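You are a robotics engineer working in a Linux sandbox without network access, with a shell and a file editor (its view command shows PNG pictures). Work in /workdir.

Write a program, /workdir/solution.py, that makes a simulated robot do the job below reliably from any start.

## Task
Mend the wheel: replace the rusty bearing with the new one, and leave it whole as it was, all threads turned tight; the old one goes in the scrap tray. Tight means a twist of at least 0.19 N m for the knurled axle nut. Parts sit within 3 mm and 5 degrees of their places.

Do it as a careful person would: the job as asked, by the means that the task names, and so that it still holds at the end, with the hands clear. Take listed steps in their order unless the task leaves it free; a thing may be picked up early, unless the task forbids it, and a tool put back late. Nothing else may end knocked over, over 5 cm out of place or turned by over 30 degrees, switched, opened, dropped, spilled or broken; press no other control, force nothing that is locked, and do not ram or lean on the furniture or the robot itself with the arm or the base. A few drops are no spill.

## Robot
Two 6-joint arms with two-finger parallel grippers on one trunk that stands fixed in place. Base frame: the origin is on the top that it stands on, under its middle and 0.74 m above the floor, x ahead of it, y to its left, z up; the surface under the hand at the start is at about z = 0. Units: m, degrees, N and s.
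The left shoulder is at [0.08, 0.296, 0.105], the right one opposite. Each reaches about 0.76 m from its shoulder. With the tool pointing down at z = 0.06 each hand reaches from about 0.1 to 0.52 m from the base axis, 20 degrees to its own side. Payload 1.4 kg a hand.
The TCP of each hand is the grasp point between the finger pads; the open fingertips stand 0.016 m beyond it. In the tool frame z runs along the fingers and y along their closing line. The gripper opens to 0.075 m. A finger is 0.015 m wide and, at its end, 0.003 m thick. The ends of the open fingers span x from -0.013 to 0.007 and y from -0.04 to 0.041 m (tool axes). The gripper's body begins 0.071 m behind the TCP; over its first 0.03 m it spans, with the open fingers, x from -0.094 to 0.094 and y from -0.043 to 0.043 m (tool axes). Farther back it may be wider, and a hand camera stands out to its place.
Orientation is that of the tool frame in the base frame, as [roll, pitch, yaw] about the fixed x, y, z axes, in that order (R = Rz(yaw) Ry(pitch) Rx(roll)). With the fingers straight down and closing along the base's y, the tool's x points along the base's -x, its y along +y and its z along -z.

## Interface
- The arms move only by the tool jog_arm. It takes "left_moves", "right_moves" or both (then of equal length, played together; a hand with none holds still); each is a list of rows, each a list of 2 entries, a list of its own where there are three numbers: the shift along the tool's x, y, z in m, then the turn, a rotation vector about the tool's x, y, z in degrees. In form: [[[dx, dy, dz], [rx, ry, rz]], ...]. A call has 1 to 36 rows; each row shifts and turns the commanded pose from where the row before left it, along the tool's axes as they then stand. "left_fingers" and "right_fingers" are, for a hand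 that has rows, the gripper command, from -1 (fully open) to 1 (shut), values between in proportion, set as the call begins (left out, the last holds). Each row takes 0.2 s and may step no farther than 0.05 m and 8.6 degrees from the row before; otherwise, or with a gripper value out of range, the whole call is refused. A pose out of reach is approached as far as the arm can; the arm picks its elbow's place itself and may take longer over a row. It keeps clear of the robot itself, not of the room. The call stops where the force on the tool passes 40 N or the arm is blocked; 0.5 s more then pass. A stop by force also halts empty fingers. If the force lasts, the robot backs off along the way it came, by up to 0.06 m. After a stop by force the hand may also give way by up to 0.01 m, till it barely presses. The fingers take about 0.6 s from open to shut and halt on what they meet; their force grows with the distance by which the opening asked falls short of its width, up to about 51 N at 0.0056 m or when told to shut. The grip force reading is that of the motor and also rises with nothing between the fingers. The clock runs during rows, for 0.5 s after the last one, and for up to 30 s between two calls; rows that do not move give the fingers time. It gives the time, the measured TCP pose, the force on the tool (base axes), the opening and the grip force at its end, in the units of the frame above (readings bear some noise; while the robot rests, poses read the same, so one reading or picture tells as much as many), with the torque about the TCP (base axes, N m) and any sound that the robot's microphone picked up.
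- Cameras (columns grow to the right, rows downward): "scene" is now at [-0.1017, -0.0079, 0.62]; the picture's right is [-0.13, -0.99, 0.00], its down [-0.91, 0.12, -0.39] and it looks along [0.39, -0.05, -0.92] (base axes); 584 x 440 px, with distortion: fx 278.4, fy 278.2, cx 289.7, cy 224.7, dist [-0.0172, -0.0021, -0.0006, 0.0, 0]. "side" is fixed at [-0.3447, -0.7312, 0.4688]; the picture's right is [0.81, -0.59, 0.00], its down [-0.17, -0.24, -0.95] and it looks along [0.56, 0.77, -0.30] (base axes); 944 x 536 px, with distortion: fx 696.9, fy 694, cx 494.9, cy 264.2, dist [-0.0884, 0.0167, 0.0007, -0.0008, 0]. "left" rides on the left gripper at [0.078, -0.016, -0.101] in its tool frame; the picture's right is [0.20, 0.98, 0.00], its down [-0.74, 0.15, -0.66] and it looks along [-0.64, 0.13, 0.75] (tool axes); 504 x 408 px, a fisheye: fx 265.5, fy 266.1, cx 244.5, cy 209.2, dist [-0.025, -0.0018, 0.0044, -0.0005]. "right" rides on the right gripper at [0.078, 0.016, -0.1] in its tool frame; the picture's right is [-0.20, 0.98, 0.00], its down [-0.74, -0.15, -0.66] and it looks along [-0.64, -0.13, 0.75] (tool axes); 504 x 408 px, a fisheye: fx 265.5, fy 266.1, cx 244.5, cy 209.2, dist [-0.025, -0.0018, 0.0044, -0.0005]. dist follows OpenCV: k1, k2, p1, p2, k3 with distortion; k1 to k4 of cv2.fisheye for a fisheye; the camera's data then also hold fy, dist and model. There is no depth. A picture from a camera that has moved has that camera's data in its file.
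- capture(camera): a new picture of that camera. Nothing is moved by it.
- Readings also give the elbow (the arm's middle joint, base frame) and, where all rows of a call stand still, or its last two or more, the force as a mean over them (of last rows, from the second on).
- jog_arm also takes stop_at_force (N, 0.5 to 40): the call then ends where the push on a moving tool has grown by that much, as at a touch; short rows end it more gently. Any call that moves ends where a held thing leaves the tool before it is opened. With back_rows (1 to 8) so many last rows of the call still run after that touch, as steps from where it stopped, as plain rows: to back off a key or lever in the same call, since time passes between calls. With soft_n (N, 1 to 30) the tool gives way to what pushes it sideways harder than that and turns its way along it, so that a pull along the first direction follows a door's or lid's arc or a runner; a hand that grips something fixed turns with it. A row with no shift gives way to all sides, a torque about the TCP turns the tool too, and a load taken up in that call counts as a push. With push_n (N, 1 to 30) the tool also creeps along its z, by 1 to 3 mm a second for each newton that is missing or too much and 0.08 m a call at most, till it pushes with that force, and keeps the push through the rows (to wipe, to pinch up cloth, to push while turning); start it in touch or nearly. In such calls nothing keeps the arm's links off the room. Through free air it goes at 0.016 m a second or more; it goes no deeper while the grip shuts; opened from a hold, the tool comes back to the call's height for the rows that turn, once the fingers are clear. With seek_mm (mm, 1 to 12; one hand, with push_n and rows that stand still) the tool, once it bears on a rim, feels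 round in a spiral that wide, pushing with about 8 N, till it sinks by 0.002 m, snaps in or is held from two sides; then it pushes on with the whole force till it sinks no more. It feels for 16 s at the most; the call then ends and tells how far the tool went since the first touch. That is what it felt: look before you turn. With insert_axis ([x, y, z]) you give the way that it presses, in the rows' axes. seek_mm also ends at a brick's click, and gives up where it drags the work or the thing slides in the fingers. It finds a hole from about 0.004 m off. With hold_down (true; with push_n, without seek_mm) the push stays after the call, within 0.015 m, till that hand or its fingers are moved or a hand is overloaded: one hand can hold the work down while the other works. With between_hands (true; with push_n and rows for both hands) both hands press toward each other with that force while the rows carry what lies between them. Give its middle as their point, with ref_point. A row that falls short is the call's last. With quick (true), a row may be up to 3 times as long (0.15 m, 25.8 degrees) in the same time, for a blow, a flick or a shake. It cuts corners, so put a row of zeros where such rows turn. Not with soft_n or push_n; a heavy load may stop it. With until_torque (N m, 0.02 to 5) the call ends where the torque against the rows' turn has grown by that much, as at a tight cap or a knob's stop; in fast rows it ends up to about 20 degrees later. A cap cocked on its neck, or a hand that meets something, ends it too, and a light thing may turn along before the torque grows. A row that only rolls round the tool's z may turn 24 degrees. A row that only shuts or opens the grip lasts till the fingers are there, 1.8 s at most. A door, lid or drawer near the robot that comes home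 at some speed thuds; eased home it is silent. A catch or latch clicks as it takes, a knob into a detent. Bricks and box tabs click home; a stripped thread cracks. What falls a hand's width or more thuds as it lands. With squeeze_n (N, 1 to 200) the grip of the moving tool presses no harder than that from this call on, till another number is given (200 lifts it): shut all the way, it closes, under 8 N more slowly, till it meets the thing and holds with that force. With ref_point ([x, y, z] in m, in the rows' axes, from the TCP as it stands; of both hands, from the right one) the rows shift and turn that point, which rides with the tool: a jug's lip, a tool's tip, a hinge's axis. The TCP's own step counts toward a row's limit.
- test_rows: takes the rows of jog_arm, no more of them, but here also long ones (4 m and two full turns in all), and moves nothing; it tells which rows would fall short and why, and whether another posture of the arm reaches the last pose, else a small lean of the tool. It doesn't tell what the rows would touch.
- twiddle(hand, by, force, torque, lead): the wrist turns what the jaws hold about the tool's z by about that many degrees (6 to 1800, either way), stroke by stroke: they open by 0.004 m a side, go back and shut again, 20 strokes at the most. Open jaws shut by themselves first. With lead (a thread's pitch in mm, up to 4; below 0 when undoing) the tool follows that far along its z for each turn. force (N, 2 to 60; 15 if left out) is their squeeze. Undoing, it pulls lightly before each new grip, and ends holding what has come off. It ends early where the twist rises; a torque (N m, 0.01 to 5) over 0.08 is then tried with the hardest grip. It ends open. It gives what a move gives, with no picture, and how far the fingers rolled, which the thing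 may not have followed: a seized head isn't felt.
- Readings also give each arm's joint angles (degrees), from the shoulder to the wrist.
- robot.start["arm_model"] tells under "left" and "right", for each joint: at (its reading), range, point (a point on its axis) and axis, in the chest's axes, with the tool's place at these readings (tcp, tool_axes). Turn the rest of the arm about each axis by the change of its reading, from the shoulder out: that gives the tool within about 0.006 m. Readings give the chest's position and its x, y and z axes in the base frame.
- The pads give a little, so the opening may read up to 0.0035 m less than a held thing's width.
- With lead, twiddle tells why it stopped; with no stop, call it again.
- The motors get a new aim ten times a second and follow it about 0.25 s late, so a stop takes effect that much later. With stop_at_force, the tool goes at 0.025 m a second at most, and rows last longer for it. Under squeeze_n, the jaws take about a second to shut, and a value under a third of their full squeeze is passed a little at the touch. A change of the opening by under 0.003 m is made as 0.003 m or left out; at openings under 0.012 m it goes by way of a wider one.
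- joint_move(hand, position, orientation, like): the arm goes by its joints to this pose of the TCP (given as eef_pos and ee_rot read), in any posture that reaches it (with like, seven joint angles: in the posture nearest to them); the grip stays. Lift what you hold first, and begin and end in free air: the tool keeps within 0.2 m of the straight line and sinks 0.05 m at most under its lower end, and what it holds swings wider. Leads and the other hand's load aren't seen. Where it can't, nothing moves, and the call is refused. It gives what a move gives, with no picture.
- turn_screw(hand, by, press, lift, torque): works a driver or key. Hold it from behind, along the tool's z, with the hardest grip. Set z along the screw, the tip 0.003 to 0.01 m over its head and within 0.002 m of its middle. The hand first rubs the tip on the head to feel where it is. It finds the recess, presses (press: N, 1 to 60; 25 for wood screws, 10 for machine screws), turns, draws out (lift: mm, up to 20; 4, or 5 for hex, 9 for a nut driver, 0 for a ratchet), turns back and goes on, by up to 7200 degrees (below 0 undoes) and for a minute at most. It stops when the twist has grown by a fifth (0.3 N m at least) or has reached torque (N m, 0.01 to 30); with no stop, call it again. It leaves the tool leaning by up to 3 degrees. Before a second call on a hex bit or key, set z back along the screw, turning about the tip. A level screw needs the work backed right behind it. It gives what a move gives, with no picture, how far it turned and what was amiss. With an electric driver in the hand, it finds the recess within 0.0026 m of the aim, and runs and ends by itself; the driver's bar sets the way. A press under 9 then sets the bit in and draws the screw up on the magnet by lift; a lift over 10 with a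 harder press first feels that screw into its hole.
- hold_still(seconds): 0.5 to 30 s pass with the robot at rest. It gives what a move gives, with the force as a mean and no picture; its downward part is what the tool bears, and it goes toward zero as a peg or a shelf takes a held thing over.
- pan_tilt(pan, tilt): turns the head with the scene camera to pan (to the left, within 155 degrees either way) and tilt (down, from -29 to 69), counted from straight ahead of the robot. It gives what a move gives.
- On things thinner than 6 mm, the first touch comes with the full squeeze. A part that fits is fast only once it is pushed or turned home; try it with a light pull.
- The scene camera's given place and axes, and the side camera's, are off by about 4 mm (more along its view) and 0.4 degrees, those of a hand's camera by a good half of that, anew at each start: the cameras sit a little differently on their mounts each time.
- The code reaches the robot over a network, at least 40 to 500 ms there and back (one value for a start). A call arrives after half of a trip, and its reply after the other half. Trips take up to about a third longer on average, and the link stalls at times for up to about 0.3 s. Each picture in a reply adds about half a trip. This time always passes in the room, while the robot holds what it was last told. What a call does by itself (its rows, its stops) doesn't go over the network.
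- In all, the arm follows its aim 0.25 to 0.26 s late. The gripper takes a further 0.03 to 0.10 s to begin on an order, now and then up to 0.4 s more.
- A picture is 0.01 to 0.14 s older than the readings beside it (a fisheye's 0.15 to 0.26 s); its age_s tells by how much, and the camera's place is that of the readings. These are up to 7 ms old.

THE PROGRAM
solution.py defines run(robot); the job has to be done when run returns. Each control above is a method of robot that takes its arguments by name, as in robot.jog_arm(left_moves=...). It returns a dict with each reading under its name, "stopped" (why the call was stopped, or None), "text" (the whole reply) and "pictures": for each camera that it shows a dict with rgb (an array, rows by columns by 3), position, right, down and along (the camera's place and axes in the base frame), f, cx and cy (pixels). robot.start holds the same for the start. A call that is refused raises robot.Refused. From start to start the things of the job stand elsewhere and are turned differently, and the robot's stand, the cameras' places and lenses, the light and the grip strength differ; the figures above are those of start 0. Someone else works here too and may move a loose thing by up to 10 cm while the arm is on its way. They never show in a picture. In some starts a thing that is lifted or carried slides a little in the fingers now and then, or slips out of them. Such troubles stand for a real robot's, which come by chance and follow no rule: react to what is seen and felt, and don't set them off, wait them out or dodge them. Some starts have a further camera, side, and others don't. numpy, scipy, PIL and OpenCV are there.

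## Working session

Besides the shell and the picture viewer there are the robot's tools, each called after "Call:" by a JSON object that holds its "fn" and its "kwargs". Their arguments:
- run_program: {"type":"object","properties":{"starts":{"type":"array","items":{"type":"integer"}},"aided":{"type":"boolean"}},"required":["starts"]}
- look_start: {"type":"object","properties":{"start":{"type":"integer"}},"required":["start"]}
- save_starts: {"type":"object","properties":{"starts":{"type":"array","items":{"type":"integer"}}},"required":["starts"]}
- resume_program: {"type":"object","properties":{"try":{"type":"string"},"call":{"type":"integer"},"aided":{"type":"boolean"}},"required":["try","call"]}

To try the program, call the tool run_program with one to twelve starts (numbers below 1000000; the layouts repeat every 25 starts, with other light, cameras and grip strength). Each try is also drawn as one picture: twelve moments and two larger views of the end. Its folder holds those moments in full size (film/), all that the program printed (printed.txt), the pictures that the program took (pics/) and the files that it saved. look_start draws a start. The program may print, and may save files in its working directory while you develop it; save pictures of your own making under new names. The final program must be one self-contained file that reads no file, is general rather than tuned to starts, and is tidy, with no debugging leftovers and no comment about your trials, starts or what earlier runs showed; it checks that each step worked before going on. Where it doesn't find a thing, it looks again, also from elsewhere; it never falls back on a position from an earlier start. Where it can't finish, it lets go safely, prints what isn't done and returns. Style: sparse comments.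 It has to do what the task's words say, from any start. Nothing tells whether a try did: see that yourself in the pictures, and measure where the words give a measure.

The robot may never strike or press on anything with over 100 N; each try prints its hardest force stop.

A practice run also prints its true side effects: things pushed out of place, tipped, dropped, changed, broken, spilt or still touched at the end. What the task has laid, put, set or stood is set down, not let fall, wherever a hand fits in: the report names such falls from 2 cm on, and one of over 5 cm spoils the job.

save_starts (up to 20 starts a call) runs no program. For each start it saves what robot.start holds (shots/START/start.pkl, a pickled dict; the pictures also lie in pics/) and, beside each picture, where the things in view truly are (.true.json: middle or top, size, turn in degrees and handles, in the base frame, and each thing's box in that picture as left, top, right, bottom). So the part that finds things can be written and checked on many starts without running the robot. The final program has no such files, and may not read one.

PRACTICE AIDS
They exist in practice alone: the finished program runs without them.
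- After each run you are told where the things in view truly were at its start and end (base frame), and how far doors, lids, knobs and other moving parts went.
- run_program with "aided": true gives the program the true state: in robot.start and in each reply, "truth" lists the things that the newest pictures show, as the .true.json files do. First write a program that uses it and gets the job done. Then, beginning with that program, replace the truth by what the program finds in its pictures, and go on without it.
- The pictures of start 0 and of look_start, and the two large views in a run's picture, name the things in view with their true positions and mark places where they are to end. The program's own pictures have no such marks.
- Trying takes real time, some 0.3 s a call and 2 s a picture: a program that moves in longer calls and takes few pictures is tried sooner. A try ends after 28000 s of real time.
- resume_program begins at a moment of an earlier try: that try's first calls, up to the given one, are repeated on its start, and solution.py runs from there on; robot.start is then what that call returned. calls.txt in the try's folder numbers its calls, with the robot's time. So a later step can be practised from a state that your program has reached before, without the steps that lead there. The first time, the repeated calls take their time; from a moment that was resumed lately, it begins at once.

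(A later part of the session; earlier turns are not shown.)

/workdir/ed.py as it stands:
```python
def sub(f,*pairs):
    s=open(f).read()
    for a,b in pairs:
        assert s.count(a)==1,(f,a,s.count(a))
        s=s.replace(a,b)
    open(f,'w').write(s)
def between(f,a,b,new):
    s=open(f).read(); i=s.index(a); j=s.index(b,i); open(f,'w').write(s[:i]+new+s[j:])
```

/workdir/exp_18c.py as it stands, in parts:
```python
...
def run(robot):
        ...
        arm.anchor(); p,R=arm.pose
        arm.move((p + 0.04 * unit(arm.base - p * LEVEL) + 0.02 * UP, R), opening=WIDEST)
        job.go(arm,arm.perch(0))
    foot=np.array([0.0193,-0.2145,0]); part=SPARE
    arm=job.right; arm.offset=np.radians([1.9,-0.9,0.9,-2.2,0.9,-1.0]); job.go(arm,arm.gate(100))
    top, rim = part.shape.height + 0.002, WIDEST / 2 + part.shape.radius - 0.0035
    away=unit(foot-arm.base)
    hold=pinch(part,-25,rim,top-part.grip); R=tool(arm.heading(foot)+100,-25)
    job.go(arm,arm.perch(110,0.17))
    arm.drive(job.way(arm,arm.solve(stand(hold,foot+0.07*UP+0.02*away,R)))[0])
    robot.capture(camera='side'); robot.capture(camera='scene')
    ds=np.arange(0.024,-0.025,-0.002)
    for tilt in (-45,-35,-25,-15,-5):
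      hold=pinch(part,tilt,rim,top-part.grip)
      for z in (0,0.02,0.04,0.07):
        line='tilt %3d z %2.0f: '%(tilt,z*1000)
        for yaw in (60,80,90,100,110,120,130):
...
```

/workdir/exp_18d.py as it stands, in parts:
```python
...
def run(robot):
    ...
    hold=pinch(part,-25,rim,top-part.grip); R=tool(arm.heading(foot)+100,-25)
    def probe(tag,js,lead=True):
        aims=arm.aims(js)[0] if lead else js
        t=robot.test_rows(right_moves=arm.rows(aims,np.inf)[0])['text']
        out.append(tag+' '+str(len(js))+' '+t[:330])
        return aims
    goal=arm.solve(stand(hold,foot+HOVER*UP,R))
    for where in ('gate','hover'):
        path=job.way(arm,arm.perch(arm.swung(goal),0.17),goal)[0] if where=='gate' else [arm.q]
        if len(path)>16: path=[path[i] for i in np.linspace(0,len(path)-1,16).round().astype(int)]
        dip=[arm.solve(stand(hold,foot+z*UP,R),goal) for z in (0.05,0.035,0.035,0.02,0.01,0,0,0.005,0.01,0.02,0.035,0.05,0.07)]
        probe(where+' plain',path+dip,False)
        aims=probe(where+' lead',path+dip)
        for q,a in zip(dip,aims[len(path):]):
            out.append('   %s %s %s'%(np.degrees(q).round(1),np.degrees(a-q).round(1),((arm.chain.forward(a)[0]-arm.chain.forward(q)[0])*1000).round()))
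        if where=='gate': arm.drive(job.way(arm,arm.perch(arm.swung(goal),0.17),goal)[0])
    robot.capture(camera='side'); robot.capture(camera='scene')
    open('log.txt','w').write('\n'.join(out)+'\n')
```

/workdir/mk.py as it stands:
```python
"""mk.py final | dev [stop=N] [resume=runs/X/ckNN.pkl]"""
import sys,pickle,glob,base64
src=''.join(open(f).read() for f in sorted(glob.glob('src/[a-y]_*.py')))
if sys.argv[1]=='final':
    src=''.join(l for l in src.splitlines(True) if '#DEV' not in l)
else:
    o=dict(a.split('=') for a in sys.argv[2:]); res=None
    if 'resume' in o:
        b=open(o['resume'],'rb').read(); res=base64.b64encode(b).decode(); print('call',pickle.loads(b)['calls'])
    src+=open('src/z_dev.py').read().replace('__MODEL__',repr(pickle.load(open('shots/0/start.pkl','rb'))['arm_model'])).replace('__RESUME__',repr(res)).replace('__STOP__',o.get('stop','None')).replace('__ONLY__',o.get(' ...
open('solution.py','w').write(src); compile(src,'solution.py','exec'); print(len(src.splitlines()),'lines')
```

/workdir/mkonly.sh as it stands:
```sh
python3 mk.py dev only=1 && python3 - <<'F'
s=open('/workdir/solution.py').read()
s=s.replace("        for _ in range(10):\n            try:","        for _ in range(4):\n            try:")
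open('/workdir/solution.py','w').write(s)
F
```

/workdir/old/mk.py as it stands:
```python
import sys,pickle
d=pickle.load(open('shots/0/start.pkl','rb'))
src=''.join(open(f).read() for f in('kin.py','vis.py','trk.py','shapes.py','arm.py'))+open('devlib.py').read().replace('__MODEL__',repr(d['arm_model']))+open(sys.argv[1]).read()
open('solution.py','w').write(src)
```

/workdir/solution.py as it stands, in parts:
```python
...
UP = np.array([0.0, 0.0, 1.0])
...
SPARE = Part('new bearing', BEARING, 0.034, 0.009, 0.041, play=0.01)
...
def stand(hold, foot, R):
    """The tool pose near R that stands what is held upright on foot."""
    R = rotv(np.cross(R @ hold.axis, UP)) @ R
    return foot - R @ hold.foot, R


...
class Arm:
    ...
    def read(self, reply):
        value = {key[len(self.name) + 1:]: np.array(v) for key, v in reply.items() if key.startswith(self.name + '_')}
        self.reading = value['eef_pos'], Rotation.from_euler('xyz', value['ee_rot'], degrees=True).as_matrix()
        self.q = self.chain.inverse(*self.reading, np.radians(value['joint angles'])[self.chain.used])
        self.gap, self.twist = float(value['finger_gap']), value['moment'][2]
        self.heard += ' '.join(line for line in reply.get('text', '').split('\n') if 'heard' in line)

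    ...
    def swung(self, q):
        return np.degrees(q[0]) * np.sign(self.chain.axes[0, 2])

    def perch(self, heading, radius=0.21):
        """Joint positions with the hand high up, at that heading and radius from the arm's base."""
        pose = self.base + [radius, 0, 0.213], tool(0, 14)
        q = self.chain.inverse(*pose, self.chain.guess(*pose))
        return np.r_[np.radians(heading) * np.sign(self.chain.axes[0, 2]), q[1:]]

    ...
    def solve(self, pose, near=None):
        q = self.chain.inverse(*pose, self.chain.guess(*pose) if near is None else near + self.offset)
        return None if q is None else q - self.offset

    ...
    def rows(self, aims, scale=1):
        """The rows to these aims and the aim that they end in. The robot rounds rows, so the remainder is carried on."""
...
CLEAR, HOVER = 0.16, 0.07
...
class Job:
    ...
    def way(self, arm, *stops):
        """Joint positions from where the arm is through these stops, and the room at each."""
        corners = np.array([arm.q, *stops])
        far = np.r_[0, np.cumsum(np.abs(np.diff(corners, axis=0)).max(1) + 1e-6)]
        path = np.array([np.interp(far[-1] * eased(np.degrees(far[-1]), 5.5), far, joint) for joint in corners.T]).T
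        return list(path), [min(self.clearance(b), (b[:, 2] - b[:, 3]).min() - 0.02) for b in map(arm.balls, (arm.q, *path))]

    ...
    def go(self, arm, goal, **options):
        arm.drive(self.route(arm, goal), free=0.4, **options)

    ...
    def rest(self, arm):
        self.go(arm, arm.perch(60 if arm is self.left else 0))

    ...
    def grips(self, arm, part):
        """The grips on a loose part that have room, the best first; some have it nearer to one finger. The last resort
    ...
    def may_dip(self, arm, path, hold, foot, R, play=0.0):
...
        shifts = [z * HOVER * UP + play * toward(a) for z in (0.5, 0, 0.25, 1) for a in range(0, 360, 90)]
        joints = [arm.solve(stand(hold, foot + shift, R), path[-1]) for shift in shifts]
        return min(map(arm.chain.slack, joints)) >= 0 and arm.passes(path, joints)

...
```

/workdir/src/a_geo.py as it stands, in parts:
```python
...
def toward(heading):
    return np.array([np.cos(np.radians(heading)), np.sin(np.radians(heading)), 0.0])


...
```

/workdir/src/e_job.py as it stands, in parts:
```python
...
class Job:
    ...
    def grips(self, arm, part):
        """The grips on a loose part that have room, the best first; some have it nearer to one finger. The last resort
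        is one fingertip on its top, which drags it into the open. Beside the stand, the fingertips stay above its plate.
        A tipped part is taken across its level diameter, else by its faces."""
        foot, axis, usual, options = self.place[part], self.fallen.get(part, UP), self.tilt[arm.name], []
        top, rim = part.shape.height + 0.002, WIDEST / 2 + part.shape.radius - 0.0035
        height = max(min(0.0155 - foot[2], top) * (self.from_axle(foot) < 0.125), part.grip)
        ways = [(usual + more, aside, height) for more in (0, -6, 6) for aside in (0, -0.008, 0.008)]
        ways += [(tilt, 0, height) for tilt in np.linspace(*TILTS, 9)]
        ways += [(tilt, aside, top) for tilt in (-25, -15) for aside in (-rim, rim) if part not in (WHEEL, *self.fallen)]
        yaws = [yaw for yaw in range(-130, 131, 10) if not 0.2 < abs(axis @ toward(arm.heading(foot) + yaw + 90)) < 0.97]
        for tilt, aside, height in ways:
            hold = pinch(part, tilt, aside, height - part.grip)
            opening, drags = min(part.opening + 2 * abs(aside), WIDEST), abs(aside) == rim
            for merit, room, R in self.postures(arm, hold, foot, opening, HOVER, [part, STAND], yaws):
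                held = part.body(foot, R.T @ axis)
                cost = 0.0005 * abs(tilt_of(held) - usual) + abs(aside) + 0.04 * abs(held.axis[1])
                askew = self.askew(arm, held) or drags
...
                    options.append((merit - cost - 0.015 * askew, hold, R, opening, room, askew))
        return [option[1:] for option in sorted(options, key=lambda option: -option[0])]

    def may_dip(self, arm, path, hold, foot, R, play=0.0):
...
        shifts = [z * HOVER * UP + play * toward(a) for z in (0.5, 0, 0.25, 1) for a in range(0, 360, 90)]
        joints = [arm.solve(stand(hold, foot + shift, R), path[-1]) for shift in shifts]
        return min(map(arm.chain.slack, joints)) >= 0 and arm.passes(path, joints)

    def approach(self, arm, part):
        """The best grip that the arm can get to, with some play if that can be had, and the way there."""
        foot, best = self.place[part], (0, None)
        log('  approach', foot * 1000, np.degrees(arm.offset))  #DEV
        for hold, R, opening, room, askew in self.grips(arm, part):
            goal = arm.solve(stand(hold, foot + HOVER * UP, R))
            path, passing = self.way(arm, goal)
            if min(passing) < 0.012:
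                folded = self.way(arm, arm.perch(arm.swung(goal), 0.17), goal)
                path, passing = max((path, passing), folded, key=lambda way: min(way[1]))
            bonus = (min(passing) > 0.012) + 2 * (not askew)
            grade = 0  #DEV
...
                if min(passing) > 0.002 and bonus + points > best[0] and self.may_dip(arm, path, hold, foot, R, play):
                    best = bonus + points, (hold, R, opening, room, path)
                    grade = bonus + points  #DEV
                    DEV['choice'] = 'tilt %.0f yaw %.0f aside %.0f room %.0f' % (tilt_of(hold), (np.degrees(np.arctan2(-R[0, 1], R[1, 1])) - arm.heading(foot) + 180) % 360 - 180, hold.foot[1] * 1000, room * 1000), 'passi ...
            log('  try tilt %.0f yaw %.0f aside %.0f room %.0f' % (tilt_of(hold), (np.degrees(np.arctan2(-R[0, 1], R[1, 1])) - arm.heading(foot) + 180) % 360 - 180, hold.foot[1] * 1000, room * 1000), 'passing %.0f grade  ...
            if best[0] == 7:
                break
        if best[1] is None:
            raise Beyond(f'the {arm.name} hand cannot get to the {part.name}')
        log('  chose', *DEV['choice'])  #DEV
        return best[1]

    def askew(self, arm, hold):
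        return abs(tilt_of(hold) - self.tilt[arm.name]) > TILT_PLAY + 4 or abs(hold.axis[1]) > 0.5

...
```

```bash
cd /workdir && cat runs/049_start43/log.txt; ls runs/049_start43/pics | tail -4
```

```text
gate plain 29 every row is in reach
gate lead 29 every row is in reach
   [156.5 -13.2 135.3  74.4 109.9 -53.4] [ 0.4  0.7  0.7 -3.1  0.7 -0.5] [-7.  4. -7.]
   [156.5 -11.9 137.9  70.4 109.9 -53.4] [ 0.4  0.7  0.7 -2.5  0.7 -0.5] [-5.  3. -6.]
   [156.5 -11.9 137.9  70.4 109.9 -53.4] [ 0.4  0.7  0.7 -0.5  0.7 -0.5] [ 2.  1. -3.]
   [156.5 -10.2 140.4  66.2 109.9 -53.4] [ 0.4  0.7  0.7 -2.6  0.7 -0.5] [-5.  3. -6.]
   [156.5  -8.9 142.   63.4 109.9 -53.4] [ 0.4  0.7  0.7 -1.9  0.7 -0.5] [-2.  2. -5.]
   [156.5  -7.5 143.4  60.5 109.9 -53.4] [ 0.4  0.7  0.7 -2.   0.7 -0.5] [-2.  2. -5.]
   [156.5  -7.5 143.4  60.5 109.9 -53.4] [ 0.4  0.7  0.7 -0.5  0.7 -0.5] [ 3.  0. -2.]
   [156.5  -8.2 142.7  61.9 109.9 -53.4] [ 0.4 -0.8 -1.   1.3  0.7 -0.5] [-3.  2.  6.]
   [156.5  -8.9 142.   63.4 109.9 -53.4] [ 0.4 -0.8 -1.   1.3  0.7 -0.5] [-2.  2.  7.]
   [156.5 -10.2 140.4  66.2 109.9 -53.4] [ 0.4 -0.8 -1.   2.   0.7 -0.5] [0. 1. 8.]
   [156.5 -11.9 137.9  70.4 109.9 -53.4] [ 0.4 -0.8 -1.   2.6  0.7 -0.5] [3. 0. 9.]
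   [156.5 -13.2 135.3  74.4 109.9 -53.4] [ 0.4 -0.8 -1.   2.5  0.7 -0.5] [3. 0. 9.]
   [156.5 -14.6 131.6  79.5 109.9 -53.4] [ 0.4 -0.8 -1.   3.1  0.7 -0.5] [ 5. -1. 10.]
hover plain 14 every row is in reach
hover lead 14 every row is in reach
   [156.5 -13.2 135.3  74.4 109.9 -53.4] [-0.3  0.7  0.7 -3.1  0.7  0.6] [-5.  5. -7.]
   [156.5 -11.9 137.9  70.4 109.9 -53.4] [-0.3  0.7  0.7 -2.5  0.7  0.5] [-3.  4. -6.]
   [156.5 -11.9 137.9  70.4 109.9 -53.4] [-0.3  0.7  0.7 -0.5  0.7  0.5] [ 4.  1. -3.]
   [156.5 -10.2 140.4  66.2 109.9 -53.4] [-0.3  0.7  0.7 -2.6  0.7  0.5] [-3.  3. -6.]
   [156.5  -8.9 142.   63.4 109.9 -53.4] [-0.3  0.7  0.7 -1.9  0.7  0.5] [-0.  2. -5.]
   [156.5  -7.5 143.4  60.5 109.9 -53.4] [-0.3  0.7  0.7 -2.   0.7  0.5] [-0.  2. -5.]
   [156.5  -7.5 143.4  60.5 109.9 -53.4] [-0.3  0.7  0.7 -0.5  0.7  0.5] [ 5.  0. -2.]
   [156.5  -8.2 142.7  61.9 109.9 -53.4] [-0.3 -0.8 -1.   1.3  0.7  0.5] [-1.  3.  6.]
   [156.5  -8.9 142.   63.4 109.9 -53.4] [-0.3 -0.8 -1.   1.3  0.7  0.5] [-0.  3.  7.]
   [156.5 -10.2 140.4  66.2 109.9 -53.4] [-0.3 -0.8 -1.   2.   0.7  0.5] [2. 1. 8.]
   [156.5 -11.9 137.9  70.4 109.9 -53.4] [-0.3 -0.8 -1.   2.6  0.7  0.5] [5. 0. 9.]
   [156.5 -13.2 135.3  74.4 109.9 -53.4] [-0.3 -0.8 -1.   2.5  0.7  0.5] [5. 0. 9.]
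   [156.5 -14.6 131.6  79.5 109.9 -53.4] [-0.3 -0.8 -1.   3.1  0.7  0.5] [ 7. -1. 10.]
020_side.json
020_side.png
021_scene.json
021_scene.png
```

```bash
cd /workdir && python3 - <<'E'
s=open('exp_18c.py').read()
i=s.index("    job.go(arm,arm.perch(110,0.17))")
s=s[:i]+'''    def probe(tag,js,lead=True):
        aims=arm.aims(js)[0] if lead else js
        t=robot.test_rows(right_moves=arm.rows(aims,np.inf)[0])['text']
        out.append(tag+' '+str(len(js))+' '+t[:330])
        return aims
    goal=arm.solve(stand(hold,foot+HOVER*UP,R))
    job.axle=np.array([0.165,0,0]); job.tilt={'right':-25}; job.place={SPARE:foot}
    class Spy:
        def test_rows(self,**k):
            r=robot.test_rows(**k); out.append('    '+r['text'][:300]); return r
    for pan in (None,0):
      if pan is not None: robot.pan_tilt(pan=0,tilt=66); job.rest(job.left)
      for nm,path in (('direct',job.way(arm,goal)[0]),('folded',job.way(arm,arm.perch(arm.swung(goal),0.17),goal)[0])):
        arm.robot=Spy()
        out.append('%s %s %d'%(pan,nm,len(path)))
        job.may_dip(arm,path,hold,foot,R)
        arm.robot=robot
        p16=[path[i] for i in np.linspace(0,len(path)-1,16).round().astype(int)]
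        for zs in ((0.035,0.035,0,0,0.0175,0.0175,0.07),(0.05,0.035,0.035,0.02,0.01,0,0,0.005,0.01,0.02,0.035,0.05,0.07)):
            dip=[arm.solve(stand(hold,foot+z*UP,R),goal) for z in zs]
            probe('  lead',p16+dip)
    for h,R2,*_ in job.grips(arm,SPARE):
        if h.foot[1]>0.05: out.append('%s %s'%((h.foot*1000).round(1),np.degrees(arm.solve(stand(h,foot,R2))).round(1)))
    out.append('%s %s'%((hold.foot*1000).round(1),np.degrees(arm.solve(stand(hold,foot,R))).round(1)))
    open('log.txt','w').write('\\n'.join(out)+'\\n')
'''
open('exp_18d.py','w').write(s)
E
python3 mk.py final && cat exp_18d.py >> solution.py
```

```text
1567 lines
```

Call:
{"fn": "run_program", "kwargs": {"starts": [43], "aided": true}}

```text
start 43: the program ran to its end; ended at 26 s after 25 calls; force stops 0; side effects: none; picture: runs/050_start43/film.png
truly, at the start (base frame, m): bearing middle [0.004, -0.213, 0.008], turned 171.0 degrees; sack truck wheel middle [0.165, 0.0, 0.071], turned -90.0 degrees; bearing middle [0.165, 0.0, 0.1], turned -90.0 degrees; spacer collar middle [0.165, 0.0, 0.113], turned -90.0 degrees; knurled axle nut middle [0.165, 0.0, 0.127], turned -90.0 degrees; hub cap middle [0.165, 0.0, 0.144], turned -90.0 degrees; scrap tray inside top [0.26, -0.27, 0.004], turned -90.0 degrees; scrap tray middle [0.26, -0.27, 0.018], turned -90.0 degrees; leaflet middle [0.367, 0.089, 0.133], turned -91.0 degrees; bolt keep middle [0.315, 0.7, 0.012], turned -86.0 degrees; deadbolt middle [0.665, -0.06, 0.01], turned -11.0 degrees; door key middle [0.429, 0.785, 0.042], turned -90.0 degrees
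truly, at the end (base frame, m): bearing middle [0.004, -0.213, 0.008], turned 171.0 degrees; sack truck wheel middle [0.165, 0.0, 0.071], turned -90.0 degrees; bearing middle [0.165, 0.0, 0.1], turned -90.0 degrees; spacer collar middle [0.165, 0.0, 0.113], turned -90.0 degrees; knurled axle nut middle [0.165, 0.0, 0.127], turned -90.0 degrees; hub cap middle [0.165, 0.0, 0.144], turned -90.0 degrees; scrap tray inside top [0.26, -0.27, 0.004], turned -90.0 degrees; scrap tray middle [0.26, -0.27, 0.018], turned -90.0 degrees; bolt keep middle [0.315, 0.7, 0.012], turned -86.0 degrees; leaflet middle [0.367, 0.089, 0.133], turned -91.0 degrees; door key middle [0.429, 0.785, 0.042], turned -90.0 degrees; lock cover middle [0.305, 0.84, 0.007], turned -90.0 degrees
```

```bash
cd /workdir && cat runs/050_start43/log.txt
```

```text
None direct 26
    right hand would fall short: row 29 (row 29: the arm would meet the robot's body; short by 0.028 m and 1.0 degrees; another posture of the arm reaches the last pose)
  lead 23 right hand would fall short: row 21 (row 21: the arm would meet the robot's body; short by 0.027 m and 1.0 degrees; another posture of the arm reaches the last pose)
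  lead 29 every row is in reach
None folded 36
    right hand would fall short: row 29 (row 29: the arm would meet the robot's body; short by 0.027 m and 1.0 degrees; another posture of the arm reaches the last pose)
  lead 23 right hand would fall short: row 21 (row 21: the arm would meet the robot's body; short by 0.025 m and 0.0 degrees; another posture of the arm reaches the last pose)
  lead 29 every row is in reach
0 direct 26
    right hand would fall short: row 29 (row 29: the arm would meet the robot's body; short by 0.028 m and 1.0 degrees; another posture of the arm reaches the last pose)
  lead 23 right hand would fall short: row 21 (row 21: the arm would meet the robot's body; short by 0.027 m and 1.0 degrees; another posture of the arm reaches the last pose)
  lead 29 every row is in reach
0 folded 36
    right hand would fall short: row 29 (row 29: the arm would meet the robot's body; short by 0.027 m and 1.0 degrees; another posture of the arm reaches the last pose)
  lead 23 right hand would fall short: row 21 (row 21: the arm would meet the robot's body; short by 0.025 m and 0.0 degrees; another posture of the arm reaches the last pose)
  lead 29 every row is in reach
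[-9.6 55.  26.3] [156.5  -7.5 143.4  60.5 109.9 -53.4]
[-9.6 55.  26.3] [150.5  -4.5 141.   61.3 108.8 -49.3]
[-9.6 55.  26.3] [162.7 -10.9 146.   59.9 110.8 -57.4]
[-9.6 55.  26.3] [144.6  -1.9 138.8  62.3 107.7 -45.2]
[-9.6 55.  26.3] [138.7   0.2 136.9  63.4 106.4 -41. ]
[-9.6 55.  26.3] [133.    2.  135.3  64.4 105.1 -36.8]
[-9.6 55.  26.3] [127.2   3.3 134.   65.5 103.6 -32.7]
[-9.6 55.  26.3] [169.  -14.9 148.8  59.7 111.5 -61.3]
[-6.7 55.  27.4] [127.8  -7.6 138.7  61.7  99.8 -43.7]
[-6.7 55.  27.4] [133.   -9.1 139.9  61.1 100.6 -48.5]
[-6.7 55.  27.4] [122.6  -6.5 137.9  62.3  98.9 -39. ]
[-6.7 55.  27.4] [138.3 -10.9 141.2  60.5 101.4 -53.4]
[-6.7 55.  27.4] [143.5 -13.2 142.9  60.1 102.1 -58.2]
[-6.7 55.  27.4] [148.8 -15.9 144.7  59.9 102.6 -63. ]
[-6.7 55.  27.4] [154.1 -19.  146.7  59.9 103.1 -67.8]
[-6.7 55.  27.4] [159.4 -22.6 148.7  60.3 103.5 -72.6]
[-6.7 55.  27.4] [164.8 -26.8 150.8  61.1 103.8 -77.4]
[-9.6 55.  26.3] [156.5  -7.5 143.4  60.5 109.9 -53.4]
```

```bash
cd /workdir && python3 - <<'E'
from ed import *
f='src/e_job.py'
sub(f,("[z * HOVER * UP + play * toward(a) for z in (0.5, 0, 0.25, 1) for a in range(0, 360, 90)]","[abs(z) * UP + play * toward(90 * i) for i, z in enumerate(np.linspace(HOVER, -HOVER, 15))]"),
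("""                askew = self.askew(arm, held) or drags
""","""                worth = 4 * (room > 0.01) + (0 if drags else 2 if self.askew(arm, held) else 4)
"""),
("options.append((merit - cost - 0.015 * askew, hold, R, opening, room, askew))","options.append((merit - cost, worth, hold, R, opening, room))"),
("return [option[1:] for option in sorted(options, key=lambda option: -option[0])]","return [option[1:] for option in sorted(options, key=lambda option: (-option[1], -option[0]))]"),
("""        for hold, R, opening, room, askew in self.grips(arm, part):
""","""        for worth, hold, R, opening, room in self.grips(arm, part):
            if best[0] >= worth + 5:
                break
"""),
("            bonus = (min(passing) > 0.012) + 2 * (not askew)\n","            worth += min(passing) > 0.012\n"),
("bonus + points > best[0]","worth + points > best[0]"),
("best = bonus + points, (","best = worth + points, ("),
("grade = bonus + points  #DEV","grade = worth + points  #DEV"),
("            if best[0] == 7:\n                break\n",""),
("if grade < 4 else ''","if not grade else ''"))
E
sed -n '/def grips/,/def askew/p' src/e_job.py | grep -v '#DEV'; sh mkonly.sh
```

```text
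    def grips(self, arm, part):
        """The grips on a loose part that have room, the best first; some have it nearer to one finger. The last resort
        is one fingertip on its top, which drags it into the open. Beside the stand, the fingertips stay above its plate.
        A tipped part is taken across its level diameter, else by its faces."""
        foot, axis, usual, options = self.place[part], self.fallen.get(part, UP), self.tilt[arm.name], []
        top, rim = part.shape.height + 0.002, WIDEST / 2 + part.shape.radius - 0.0035
        height = max(min(0.0155 - foot[2], top) * (self.from_axle(foot) < 0.125), part.grip)
        ways = [(usual + more, aside, height) for more in (0, -6, 6) for aside in (0, -0.008, 0.008)]
        ways += [(tilt, 0, height) for tilt in np.linspace(*TILTS, 9)]
        ways += [(tilt, aside, top) for tilt in (-25, -15) for aside in (-rim, rim) if part not in (WHEEL, *self.fallen)]
        yaws = [yaw for yaw in range(-130, 131, 10) if not 0.2 < abs(axis @ toward(arm.heading(foot) + yaw + 90)) < 0.97]
        for tilt, aside, height in ways:
            hold = pinch(part, tilt, aside, height - part.grip)
            opening, drags = min(part.opening + 2 * abs(aside), WIDEST), abs(aside) == rim
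            for merit, room, R in self.postures(arm, hold, foot, opening, HOVER, [part, STAND], yaws):
                held = part.body(foot, R.T @ axis)
                cost = 0.0005 * abs(tilt_of(held) - usual) + abs(aside) + 0.04 * abs(held.axis[1])
                worth = 4 * (room > 0.01) + (0 if drags else 2 if self.askew(arm, held) else 4)
                if room > 0.002 and (not drags or self.room_at(dragged(hold, foot, R), part) > self.room_at(foot, part) + 0.018):
                    options.append((merit - cost, worth, hold, R, opening, room))
        return [option[1:] for option in sorted(options, key=lambda option: (-option[1], -option[0]))]

    def may_dip(self, arm, path, hold, foot, R, play=0.0):
        """Whether, at the end of that path, the robot lets the hand go down to the foot and up, with play to all sides."""
        shifts = [abs(z) * UP + play * toward(90 * i) for i, z in enumerate(np.linspace(HOVER, -HOVER, 15))]
        joints = [arm.solve(stand(hold, foot + shift, R), path[-1]) for shift in shifts]
        return min(map(arm.chain.slack, joints)) >= 0 and arm.passes(path, joints)

    def approach(self, arm, part):
        """The best grip that the arm can get to, with some play if that can be had, and the way there."""
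        foot, best = self.place[part], (0, None)
        for worth, hold, R, opening, room in self.grips(arm, part):
            if best[0] >= worth + 5:
                break
            goal = arm.solve(stand(hold, foot + HOVER * UP, R))
            path, passing = self.way(arm, goal)
            if min(passing) < 0.012:
                folded = self.way(arm, arm.perch(arm.swung(goal), 0.17), goal)
                path, passing = max((path, passing), folded, key=lambda way: min(way[1]))
            worth += min(passing) > 0.012
            for play, points in ((0.004, 4), (0, 1)):
                if min(passing) > 0.002 and worth + points > best[0] and self.may_dip(arm, path, hold, foot, R, play):
                    best = worth + points, (hold, R, opening, room, path)
        if best[1] is None:
            raise Beyond(f'the {arm.name} hand cannot get to the {part.name}')
        return best[1]

    def askew(self, arm, hold):
1739 lines
```

Call:
{"fn": "run_program", "kwargs": {"starts": [18,43,5,3,13,30], "aided": true}}

```text
start 18: the program ran to its end; ended at 228 s after 269 calls; force stops 0; side effects: none; picture: runs/051_start18/film.png
truly, at the start (base frame, m): bearing middle [0.004, -0.213, 0.008], turned 171.0 degrees; sack truck wheel middle [0.165, 0.0, 0.071], turned -90.0 degrees; bearing middle [0.165, 0.0, 0.1], turned -90.0 degrees; spacer collar middle [0.165, 0.0, 0.113], turned -90.0 degrees; knurled axle nut middle [0.165, 0.0, 0.127], turned -90.0 degrees; hub cap middle [0.165, 0.0, 0.144], turned -90.0 degrees; scrap tray inside top [0.26, -0.27, 0.004], turned -90.0 degrees; scrap tray middle [0.26, -0.27, 0.018], turned -90.0 degrees; leaflet middle [0.367, 0.088, 0.133], turned -91.0 degrees; bolt keep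 middle [0.315, 0.7, 0.012], turned -86.0 degrees; deadbolt middle [0.665, -0.06, 0.01], turned -11.0 degrees; door key middle [0.429, 0.785, 0.042], turned -90.0 degrees
truly, at the end (base frame, m): bearing middle [0.228, -0.089, 0.008], turned -56.0 degrees; sack truck wheel middle [0.165, 0.0, 0.071], turned -89.0 degrees; bearing middle [0.165, 0.0, 0.1], turned -89.0 degrees; spacer collar middle [0.165, 0.0, 0.113], turned -89.0 degrees; knurled axle nut middle [0.165, 0.0, 0.127], turned -90.0 degrees; hub cap middle [0.165, 0.0, 0.144], turned -90.0 degrees; scrap tray inside top [0.26, -0.27, 0.004], turned -90.0 degrees; scrap tray middle [0.26, -0.27, 0.018], turned -90.0 degrees; bolt keep middle [0.315, 0.7, 0.012], turned -86.0 degrees; leaflet middle [0.367, 0.088, 0.133], turned -91.0 degrees; door key middle [0.429, 0.785, 0.042], turned -90.0 degrees; lock cover middle [0.305, 0.84, 0.007], turned -90.0 degrees
600, in run
    if skip_step(job, i, name): continue  #DEV
       ~~~~~~~~~^^^^^^^^^^^^^^
  File "solution.py", line 1713, in skip_step
    job.shift(job.right, SPARE, job.put_on)
    ~~~~~~~~~^^^^^^^^^^^^^^^^^^^^^^^^^^^^^^
  File "solution.py", line 1563, in shift
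    raise Trouble(f'the {part.name} could not be put in its place')
<run_path>.Trouble: the new bearing could not be put in its place

start 43: the program ran to its end; ended at 219 s after 221 calls; force stops 0; side effects: inner bearing is still touched; picture: runs/051_start43/film.png
truly, at the start (base frame, m): bearing middle [0.004, -0.213, 0.008], turned 171.0 degrees; sack truck wheel middle [0.165, 0.0, 0.071], turned -90.0 degrees; bearing middle [0.165, 0.0, 0.1], turned -90.0 degrees; spacer collar middle [0.165, 0.0, 0.113], turned -90.0 degrees; knurled axle nut middle [0.165, 0.0, 0.127], turned -90.0 degrees; hub cap middle [0.165, 0.0, 0.144], turned -90.0 degrees; scrap tray inside top [0.26, -0.27, 0.004], turned -90.0 degrees; scrap tray middle [0.26, -0.27, 0.018], turned -90.0 degrees; leaflet middle [0.367, 0.089, 0.133], turned -91.0 degrees; bolt keep middle [0.315, 0.7, 0.012], turned -86.0 degrees; deadbolt middle [0.665, -0.06, 0.01], turned -11.0 degrees; door key middle [0.429, 0.785, 0.042], turned -90.0 degrees
truly, at the end (base frame, m): bearing middle [0.164, -0.003, 0.164], turned -41.0 degrees; sack truck wheel middle [0.165, 0.0, 0.071], turned -90.0 degrees; bearing middle [0.165, 0.0, 0.1], turned -90.0 degrees; spacer collar middle [0.165, 0.0, 0.113], turned -90.0 degrees; knurled axle nut middle [0.165, 0.0, 0.127], turned -90.0 degrees; hub cap middle [0.165, 0.0, 0.144], turned -90.0 degrees; scrap tray inside top [0.26, -0.27, 0.004], turned -90.0 degrees; leaflet middle [0.367, 0.089, 0.133], turned -91.0 degrees; scrap tray middle [0.26, -0.27, 0.018], turned -90.0 degrees; bolt keep middle [0.315, 0.7, 0.012], turned -86.0 degrees; door key middle [0.429, 0.785, 0.042], turned -90.0 degrees; lock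 cover middle [0.305, 0.84, 0.007], turned -90.0 degrees
new bearing: the right arm fell short
the right arm fell short
the right arm finds no clear way
The wheel is mended.

start 5: the program ran to its end; ended at 122 s after 135 calls; force stops 0; side effects: inner bearing is still touched; picture: runs/051_start5/film.png
truly, at the start (base frame, m): bearing middle [0.161, -0.194, 0.008], turned -138.0 degrees; sack truck wheel middle [0.165, 0.05, 0.071], turned -90.0 degrees; bearing middle [0.165, 0.05, 0.1], turned -90.0 degrees; spacer collar middle [0.165, 0.05, 0.113], turned -90.0 degrees; knurled axle nut middle [0.165, 0.05, 0.127], turned -90.0 degrees; hub cap middle [0.165, 0.05, 0.144], turned -90.0 degrees; scrap tray inside top [0.26, -0.22, 0.004], turned -90.0 degrees; leaflet middle [0.39, 0.139, 0.133], turned -95.0 degrees; scrap tray middle [0.26, -0.22, 0.018], turned -90.0 degrees; deadbolt middle [0.665, -0.01, 0.01], turned -11.0 degrees
truly, at the end (base frame, m): bearing middle [0.168, 0.047, 0.164], turned -102.0 degrees; sack truck wheel middle [0.165, 0.05, 0.071], turned -90.0 degrees; bearing middle [0.165, 0.05, 0.1], turned -90.0 degrees; spacer collar middle [0.165, 0.05, 0.113], turned -90.0 degrees; knurled axle nut middle [0.165, 0.05, 0.127], turned -90.0 degrees; hub cap middle [0.165, 0.05, 0.144], turned -90.0 degrees; scrap tray inside top [0.26, -0.22, 0.004], turned -90.0 degrees; leaflet middle [0.39, 0.139, 0.133], turned -95.0 degrees; scrap tray middle [0.26, -0.22, 0.018], turned -90.0 degrees; bolt keep middle [0.315, 0.75, 0.012], turned -86.0 degrees
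The wheel is mended.

start 3: the program ran to its end; ended at 109 s after 137 calls; force stops 0; side effects: inner bearing is still touched; picture: runs/051_start3/film.png
truly, at the start (base frame, m): bearing middle [0.121, -0.193, 0.008], turned 81.0 degrees; sack truck wheel middle [0.165, 0.0, 0.071], turned -90.0 degrees; bearing middle [0.165, 0.0, 0.1], turned -90.0 degrees; spacer collar middle [0.165, 0.0, 0.113], turned -90.0 degrees; knurled axle nut middle [0.165, 0.0, 0.127], turned -90.0 degrees; hub cap middle [0.165, 0.0, 0.144], turned -90.0 degrees; scrap tray inside top [0.26, -0.27, 0.004], turned -90.0 degrees; scrap tray middle [0.26, -0.27, 0.018], turned -90.0 degrees; leaflet middle [0.413, 0.108, 0.133], turned -85.0 degrees; deadbolt middle [0.665, -0.06, 0.01], turned -11.0 degrees; bolt keep middle [0.315, 0.7, 0.012], turned -86.0 degrees
truly, at the end (base frame, m): bearing middle [0.166, -0.002, 0.166], turned 19.0 degrees; sack truck wheel middle [0.165, 0.0, 0.071], turned -90.0 degrees; bearing middle [0.165, 0.0, 0.1], turned -90.0 degrees; spacer collar middle [0.165, 0.0, 0.113], turned -90.0 degrees; knurled axle nut middle [0.165, 0.0, 0.127], turned -90.0 degrees; hub cap middle [0.165, 0.0, 0.144], turned -90.0 degrees; scrap tray inside top [0.26, -0.27, 0.004], turned -90.0 degrees; leaflet middle [0.413, 0.108, 0.133], turned -85.0 degrees; scrap tray middle [0.26, -0.27, 0.018], turned -90.0 degrees; bolt keep middle [0.315, 0.7, 0.012], turned -86.0 degrees; door key middle [0.429, 0.785, 0.042], turned -90.0 degrees; lock cover middle [0.305, 0.84, 0.007], turned -90.0 degrees
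The wheel is mended.

start 13: the program ran to its end; ended at 171 s after 292 calls; force stops 0; side effects: inner bearing is still touched; picture: runs/051_start13/film.png
truly, at the start (base frame, m): bearing middle [0.028, -0.146, 0.008], turned -109.0 degrees; sack truck wheel middle [0.165, -0.05, 0.071], turned -90.0 degrees; bearing middle [0.165, -0.05, 0.1], turned -90.0 degrees; spacer collar middle [0.165, -0.05, 0.113], turned -90.0 degrees; knurled axle nut middle [0.165, -0.05, 0.127], turned -90.0 degrees; hub cap middle [0.165, -0.05, 0.144], turned -90.0 degrees; scrap tray inside top [0.26, -0.32, 0.004], turned -90.0 degrees; scrap tray middle [0.26, -0.32, 0.018], turned -90.0 degrees; leaflet middle [0.437, 0.033, 0.133], turned -109.0 degrees; deadbolt middle [0.665, -0.11, 0.01], turned -11.0 degrees; bolt keep middle [0.315, 0.65, 0.012], turned -86.0 degrees; way bar (green end pushed in: it drives in; red: o middle [0.514, 0.713, 0.108], slid to 0.005 (shut -0.005, open 0.005); electric cross screwdriver middle [0.519, 0.713, 0.159], turned -90.0 degrees; electric cross screwdriver shaft middle [0.52, 0.713, 0.055], turned to -0.0 degrees (shut 0.0, open 360.0); door key middle [0.429, 0.735, 0.042], turned -90.0 degrees
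truly, at the end (base frame, m): bearing middle [0.164, -0.052, 0.164], turned 15.0 degrees; sack truck wheel middle [0.165, -0.05, 0.071], turned -90.0 degrees; bearing middle [0.165, -0.05, 0.1], turned -90.0 degrees; spacer collar middle [0.165, -0.05, 0.113], turned -90.0 degrees; knurled axle nut middle [0.165, -0.05, 0.127], turned -90.0 degrees; hub cap middle [0.165, -0.05, 0.144], turned -90.0 degrees; scrap tray inside top [0.26, -0.32, 0.004], turned -90.0 degrees; leaflet middle [0.437, 0.033, 0.133], turned -109.0 degrees; bolt keep middle [0.315, 0.65, 0.012], turned -86.0 degrees; scrap tray middle [0.26, -0.32, 0.018], turned -90.0 degrees; lock cover middle [0.305, 0.79, 0.007], turned -90.0 degrees; door key middle [0.429, 0.735, 0.042], turned -90.0 degrees; electric cross screwdriver middle [0.519, 0.713, 0.159], turned -90.0 degrees; way bar (green end pushed in: it drives in; red: o middle [0.514, 0.713, 0.108], slid to 0.005 (shut -0.005, open 0.005); square spindle middle [0.425, 0.78, 0.033], turned -90.0 degrees
truly, parts that move: way bar (green end pushed in: it drives in; red: o slides from -5 (shut) to 5 (open) mm: 5 at the start, 5 to 5 on the way, 5 at the end; electric cross screwdriver shaft turns from 0 (shut) to 360 (open) degrees: -0 at the start, -0 to -0 on the way, -0 at the end
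The wheel is mended.

start 30: the program ran to its end; ended at 120 s after 150 calls; force stops 0; side effects: inner bearing is still touched; picture: runs/051_start30/film.png
truly, at the start (base frame, m): bearing middle [0.161, -0.194, 0.008], turned -138.0 degrees; sack truck wheel middle [0.165, 0.05, 0.071], turned -90.0 degrees; bearing middle [0.165, 0.05, 0.1], turned -90.0 degrees; spacer collar middle [0.165, 0.05, 0.113], turned -90.0 degrees; knurled axle nut middle [0.165, 0.05, 0.127], turned -90.0 degrees; hub cap middle [0.165, 0.05, 0.144], turned -90.0 degrees; scrap tray inside top [0.26, -0.22, 0.004], turned -90.0 degrees; leaflet middle [0.39, 0.139, 0.133], turned -95.0 degrees; scrap tray middle [0.26, -0.22, 0.018], turned -90.0 degrees; deadbolt middle [0.665, -0.01, 0.01], turned -11.0 degrees
truly, at the end (base frame, m): bearing middle [0.168, 0.046, 0.164], turned -101.0 degrees; sack truck wheel middle [0.165, 0.05, 0.071], turned -90.0 degrees; bearing middle [0.165, 0.05, 0.1], turned -90.0 degrees; spacer collar middle [0.165, 0.05, 0.113], turned -90.0 degrees; knurled axle nut middle [0.165, 0.05, 0.127], turned -90.0 degrees; hub cap middle [0.165, 0.05, 0.144], turned -90.0 degrees; scrap tray inside top [0.26, -0.22, 0.004], turned -90.0 degrees; leaflet middle [0.39, 0.139, 0.133], turned -95.0 degrees; scrap tray middle [0.26, -0.22, 0.018], turned -90.0 degrees; bolt keep middle [0.315, 0.75, 0.012], turned -86.0 degrees
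The wheel is mended.
```

```bash
cd /workdir; for s in 18 43 5 3 13 30; do echo "== $s"; grep -v "  try\|route\|fit axle\|camera\|postures\|tray\|step 0\|fit hold\|survey" runs/051_start$s/log.txt | cut -c1-170 | head -26; done
```

```text
== 18
  49   approach [   8. -212.    0.] [ 2.6  0.2 -0.9 -1.7  1.2 -0.7]
  49   chose tilt -25 yaw 100 aside 55 room 40 passing 26 grade 9
  72   fit new bearing q=0.92 [ 4.5 -0.7  4.1] [-0.2 -0. ] pic 11
  74   fit new bearing q=0.91 [-0.6  0.1  1.7] [ 0.2 -0.6] pic 12
  76   settle [1.  0.5 6.8] [ 0.3 -0.7  0.3]
  77   settle [1.5 0.6 6.4] [ 0.1 -0.8  0.2]
  80   dragged TRUE [   0 -195    0] t0 y169 [0.7, -2.0, 8.9]
  92   approach [  -4.  -195.8    0. ] [ 2.6  0.3  0.1 -2.7  0.8 -0. ]
  92   chose tilt -25 yaw 50 aside 0 room 27 passing 23 grade 13
 102   fit new bearing q=0.82 [12.  -1.9 -1.4] [0.1 0.1] pic 14
 110   approach [   8.6 -198.     0. ] [ 2.7 -0.1  0.1 -2.5  0.9  0.4]
 110   chose tilt -31 yaw 40 aside 0 room 28 passing 27 grade 13
 121   fit new bearing q=0.91 [ 0.4 -0.5 -0.1] [ 0.1 -0.1] pic 15
 124   fit new bearing q=0.82 [-0.8 -0.   0.7] [0.3 0. ] pic 16
 126   settle [ 0.4 -1.1  1.5] [-0.1  0.   0.1]
 127   grip new bearing gap 40.3 57.1 TRUE [   0 -195    0] t0 y169
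 128   !! right hand out of reach, approached as far as the arm can: row 3 (row 3: the arm would meet the robot's body; short by 0.004 m and 0.0 degrees) gap 40.3
new bearing: the right arm fell short
 130   !! right hand out of reach, approached as far as the arm can: row 6 (row 6: joint 4 at its end (1 is at the shoulder); short by 0.004 m and 0.0 degrees) gap 40.3
the right arm fell short
the right arm finds no clear way
 140   !! heard: thud stopped in row 33 (right hand): the held thing left the tool; the commanded pose is now the measured one gap 0.0
 140   gap change 40.3 -> 0.0 41.0
new bearing: the new bearing slipped out
 150   examine [164.   2.  90.] 2 TRUE [165   0  92] t0 y-89
 150    lie 0.51 0.22 score 0.36 lean 47 to 2 [213.2 -80.2  96.9] [-1.4 -1.1 -0.8]
== 43
  62   approach [   6. -216.    0.] [ 1.9 -0.8 -0.1 -1.2  1.2 -1.8]
  62   chose tilt -25 yaw 100 aside 55 room 38 passing 31 grade 9
 126   fit new bearing q=0.97 [12.5  3.8  5.5] [-0.1 -0. ] pic 11
 129   fit new bearing q=0.95 [-0.3 -0.5  0.7] [ 0.4 -0.1] pic 12
 132   settle [0.4 1.6 7.2] [ 0.6 -0.7  0.5]
 133   settle [0.9 1.6 6.7] [ 0.4 -0.6  0.1]
 137   dragged TRUE [   0 -195    0] t0 y169 [2.4, -1.4, 9.2]
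 150   approach [   2.2 -196.7    0. ] [ 2.  -0.8  1.1 -2.3  1.  -0.9]
 150   chose tilt -31 yaw 50 aside 0 room 32 passing 28 grade 13
 166   fit new bearing q=0.78 [12.5 -3.5  0.1] [0.  0.1] pic 14
 176   approach [  14.6 -200.1    0. ] [ 2.  -0.8  1.  -2.3  1.  -0.9]
 176   chose tilt -31 yaw 40 aside 0 room 23 passing 28 grade 13
 189   fit new bearing q=0.89 [-0.  -1.5  0.3] [0. 0.] pic 15
 192   fit new bearing q=0.95 [-1.3  0.1  1.2] [-0. -0.] pic 16
 196   settle [ 0.6 -0.   1.8] [-0.1  0.1  0.1]
 198   grip new bearing gap 40.3 57.0 TRUE [  -1 -197    0] t0 y168
 200   !! right hand out of reach, approached as far as the arm can: row 3 (row 3: the arm would meet the robot's body; short by 0.01 m and 0.0 degrees) gap 40.3
new bearing: the right arm fell short
 202   !! right hand out of reach, approached as far as the arm can: row 7 (row 7: joint 4 at its end (1 is at the shoulder); short by 0.004 m and 0.0 degrees) gap 40.3
the right arm fell short
the right arm finds no clear way
 217 HOLDING TRUE [164  -3 156] t1 y-41
The wheel is mended.
== 5
  52   approach [ 160. -194.    0.] [ 1.4  0.1 -0.2  0.7  2.2 -0.1]
  52   chose tilt 5 yaw -50 aside 0 room 12 passing 37 grade 11
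  68   fit new bearing q=0.82 [ 0.  -3.1  1.2] [-0.3 -0.3] pic 11
  70   fit new bearing q=0.71 [ 1.1  0.1 -1.1] [0.1 0.9] pic 12
  73   settle [-0.7 -0.1 -0.5] [-0.1  0.2  0.5]
  74   grip new bearing gap 40.1 55.4 TRUE [ 161 -197    0] t1 y-140
  86   set down [ 377.3 -213.9    0.2] depth 0.004 TRUE [ 379 -216    0] t1 y-122
  91   fit new bearing q=0.77 [-0.2 -2.2  1.8] [-0.1  0.1] pic 17
  95   approach [ 376.6 -216.3    0. ] [ 1.4  0.2 -0.   0.6  2.1  0. ]
  95   chose tilt -25 yaw -80 aside 0 room 32 passing 47 grade 13
 100   fit new bearing q=0.75 [-3.4  1.6 -0.3] [-0.3  0.3] pic 18
 103   fit new bearing q=0.89 [-0.1  1.8 -3.5] [ 0.2 -0.4] pic 19
 106   settle [-0.   0.6  1.1] [-0.1 -0.  -0.1]
 108   grip new bearing gap 40.8 55.2 TRUE [ 379 -216    0] t0 y-121
 121 HOLDING TRUE [168  47 156] t1 y-102
The wheel is mended.
== 3
  56   approach [ 122. -192.    0.] [ 3.8 -0.4 -0.8 -3.  -0.1 -3.7]
  56   chose tilt -15 yaw -50 aside 0 room 18 passing 37 grade 13
  66   fit new bearing q=0.79 [ 9.3 -0.7  0.2] [-0.1  0.5] pic 11
  70   approach [ 131.2 -192.5    0. ] [ 3.8 -0.4 -0.8 -3.1 -0.2 -3.7]
  70   chose tilt -15 yaw -50 aside 0 room 13 passing 42 grade 13
  89   fit new bearing q=0.84 [-0.3 -0.1  0.3] [-0.2 -0.3] pic 12
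  92   fit new bearing q=0.85 [ 1.6  1.3 -0.4] [-0.2  0.4] pic 13
  95   settle [0.  0.8 0.9] [ 0.1 -0.1  0.2]
  96   grip new bearing gap 40.3 59.8 TRUE [ 121 -196    0] t0 y80
 108 HOLDING TRUE [166  -2 158] t0 y19
The wheel is mended.
== 13
  52   approach [  30. -140.    0.] [ 3.4  0.8 -0.9 -2.   0.5 -1.7]
  52   chose tilt -25 yaw 70 aside 8 room 14 passing 21 grade 13
  88   fit new bearing q=0.97 [-9.7  0.5  2.7] [ 0.1 -0.2] pic 11
  96   approach [  20.8 -141.     0. ] [ 3.4  1.2 -0.5 -2.4  0.4 -1.5]
  96   chose tilt -25 yaw 70 aside 0 room 28 passing 23 grade 13
 108   fit new bearing q=0.85 [-0.8 -0.3 -0.7] [0.  0.1] pic 12
 116   approach [  20.1 -141.     0. ] [ 3.4  1.1 -0.5 -2.3  0.4 -1.5]
 116   chose tilt -25 yaw 70 aside 0 room 28 passing 23 grade 13
 128   fit new bearing q=0.85 [0.1 0.1 0. ] [ 0.2 -0. ] pic 13
 136   approach [  20.3 -140.9    0. ] [ 3.4  1.2 -0.5 -2.3  0.5 -1.5]
 136   chose tilt -25 yaw 70 aside 0 room 28 passing 23 grade 13
 149   fit new bearing q=0.83 [-0.3 -0.  -0.3] [0. 0.] pic 14
 151   fit new bearing q=0.92 [-0.5 -1.4  0.5] [ 0.2 -1. ] pic 15
 154   settle [-0.9  1.1  1.6] [0.1 0.4 0.2]
 155   grip new bearing gap 40.5 55.8 TRUE [  29 -143    0] t0 y-110
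 170 HOLDING TRUE [164 -52 156] t2 y15
The wheel is mended.
== 30
  50   approach [ 168. -192.    0.] [ 0.9  0.9 -0.8  0.3  2.   0.5]
  50   chose tilt -5 yaw -40 aside 0 room 10 passing 43 grade 11
  64   fit new bearing q=0.92 [-5.4 -2.   1. ] [0.6 0.6] pic 11
  67   fit new bearing q=0.79 [ 0.4 -0.2  0.5] [0.6 0.6] pic 12
  69   settle [-2.1  0.4  0.8] [0.  0.1 0.1]
  71   grip new bearing gap 40.9 54.9 TRUE [ 161 -194    0] t0 y-138
  85   set down [ 408.1 -207.9   -2.7] depth 0.009 TRUE [ 405 -208    0] t0 y-128
  90   fit new bearing q=0.91 [-0.6 -0.4 -2.6] [0.6 0.4] pic 17
  94   approach [ 408.5 -207.6    0. ] [ 0.9  0.1 -0.5 -0.3  2.   1. ]
  94   chose tilt -25 yaw -90 aside 0 room 46 passing 52 grade 13
 100   fit new bearing q=0.91 [-0.3 -1.7 -1.8] [ 0.  -0.2] pic 18
 103   fit new bearing q=0.90 [-0.5 -0.2 -0.3] [-0.2 -0.1] pic 19
 106   settle [-0.2 -0.3  1.7] [-0.1 -0.4 -0. ]
 107   grip new bearing gap 40.6 55.2 TRUE [ 404 -208    0] t0 y-128
 119 HOLDING TRUE [168  46 156] t2 y-101
The wheel is mended.
```

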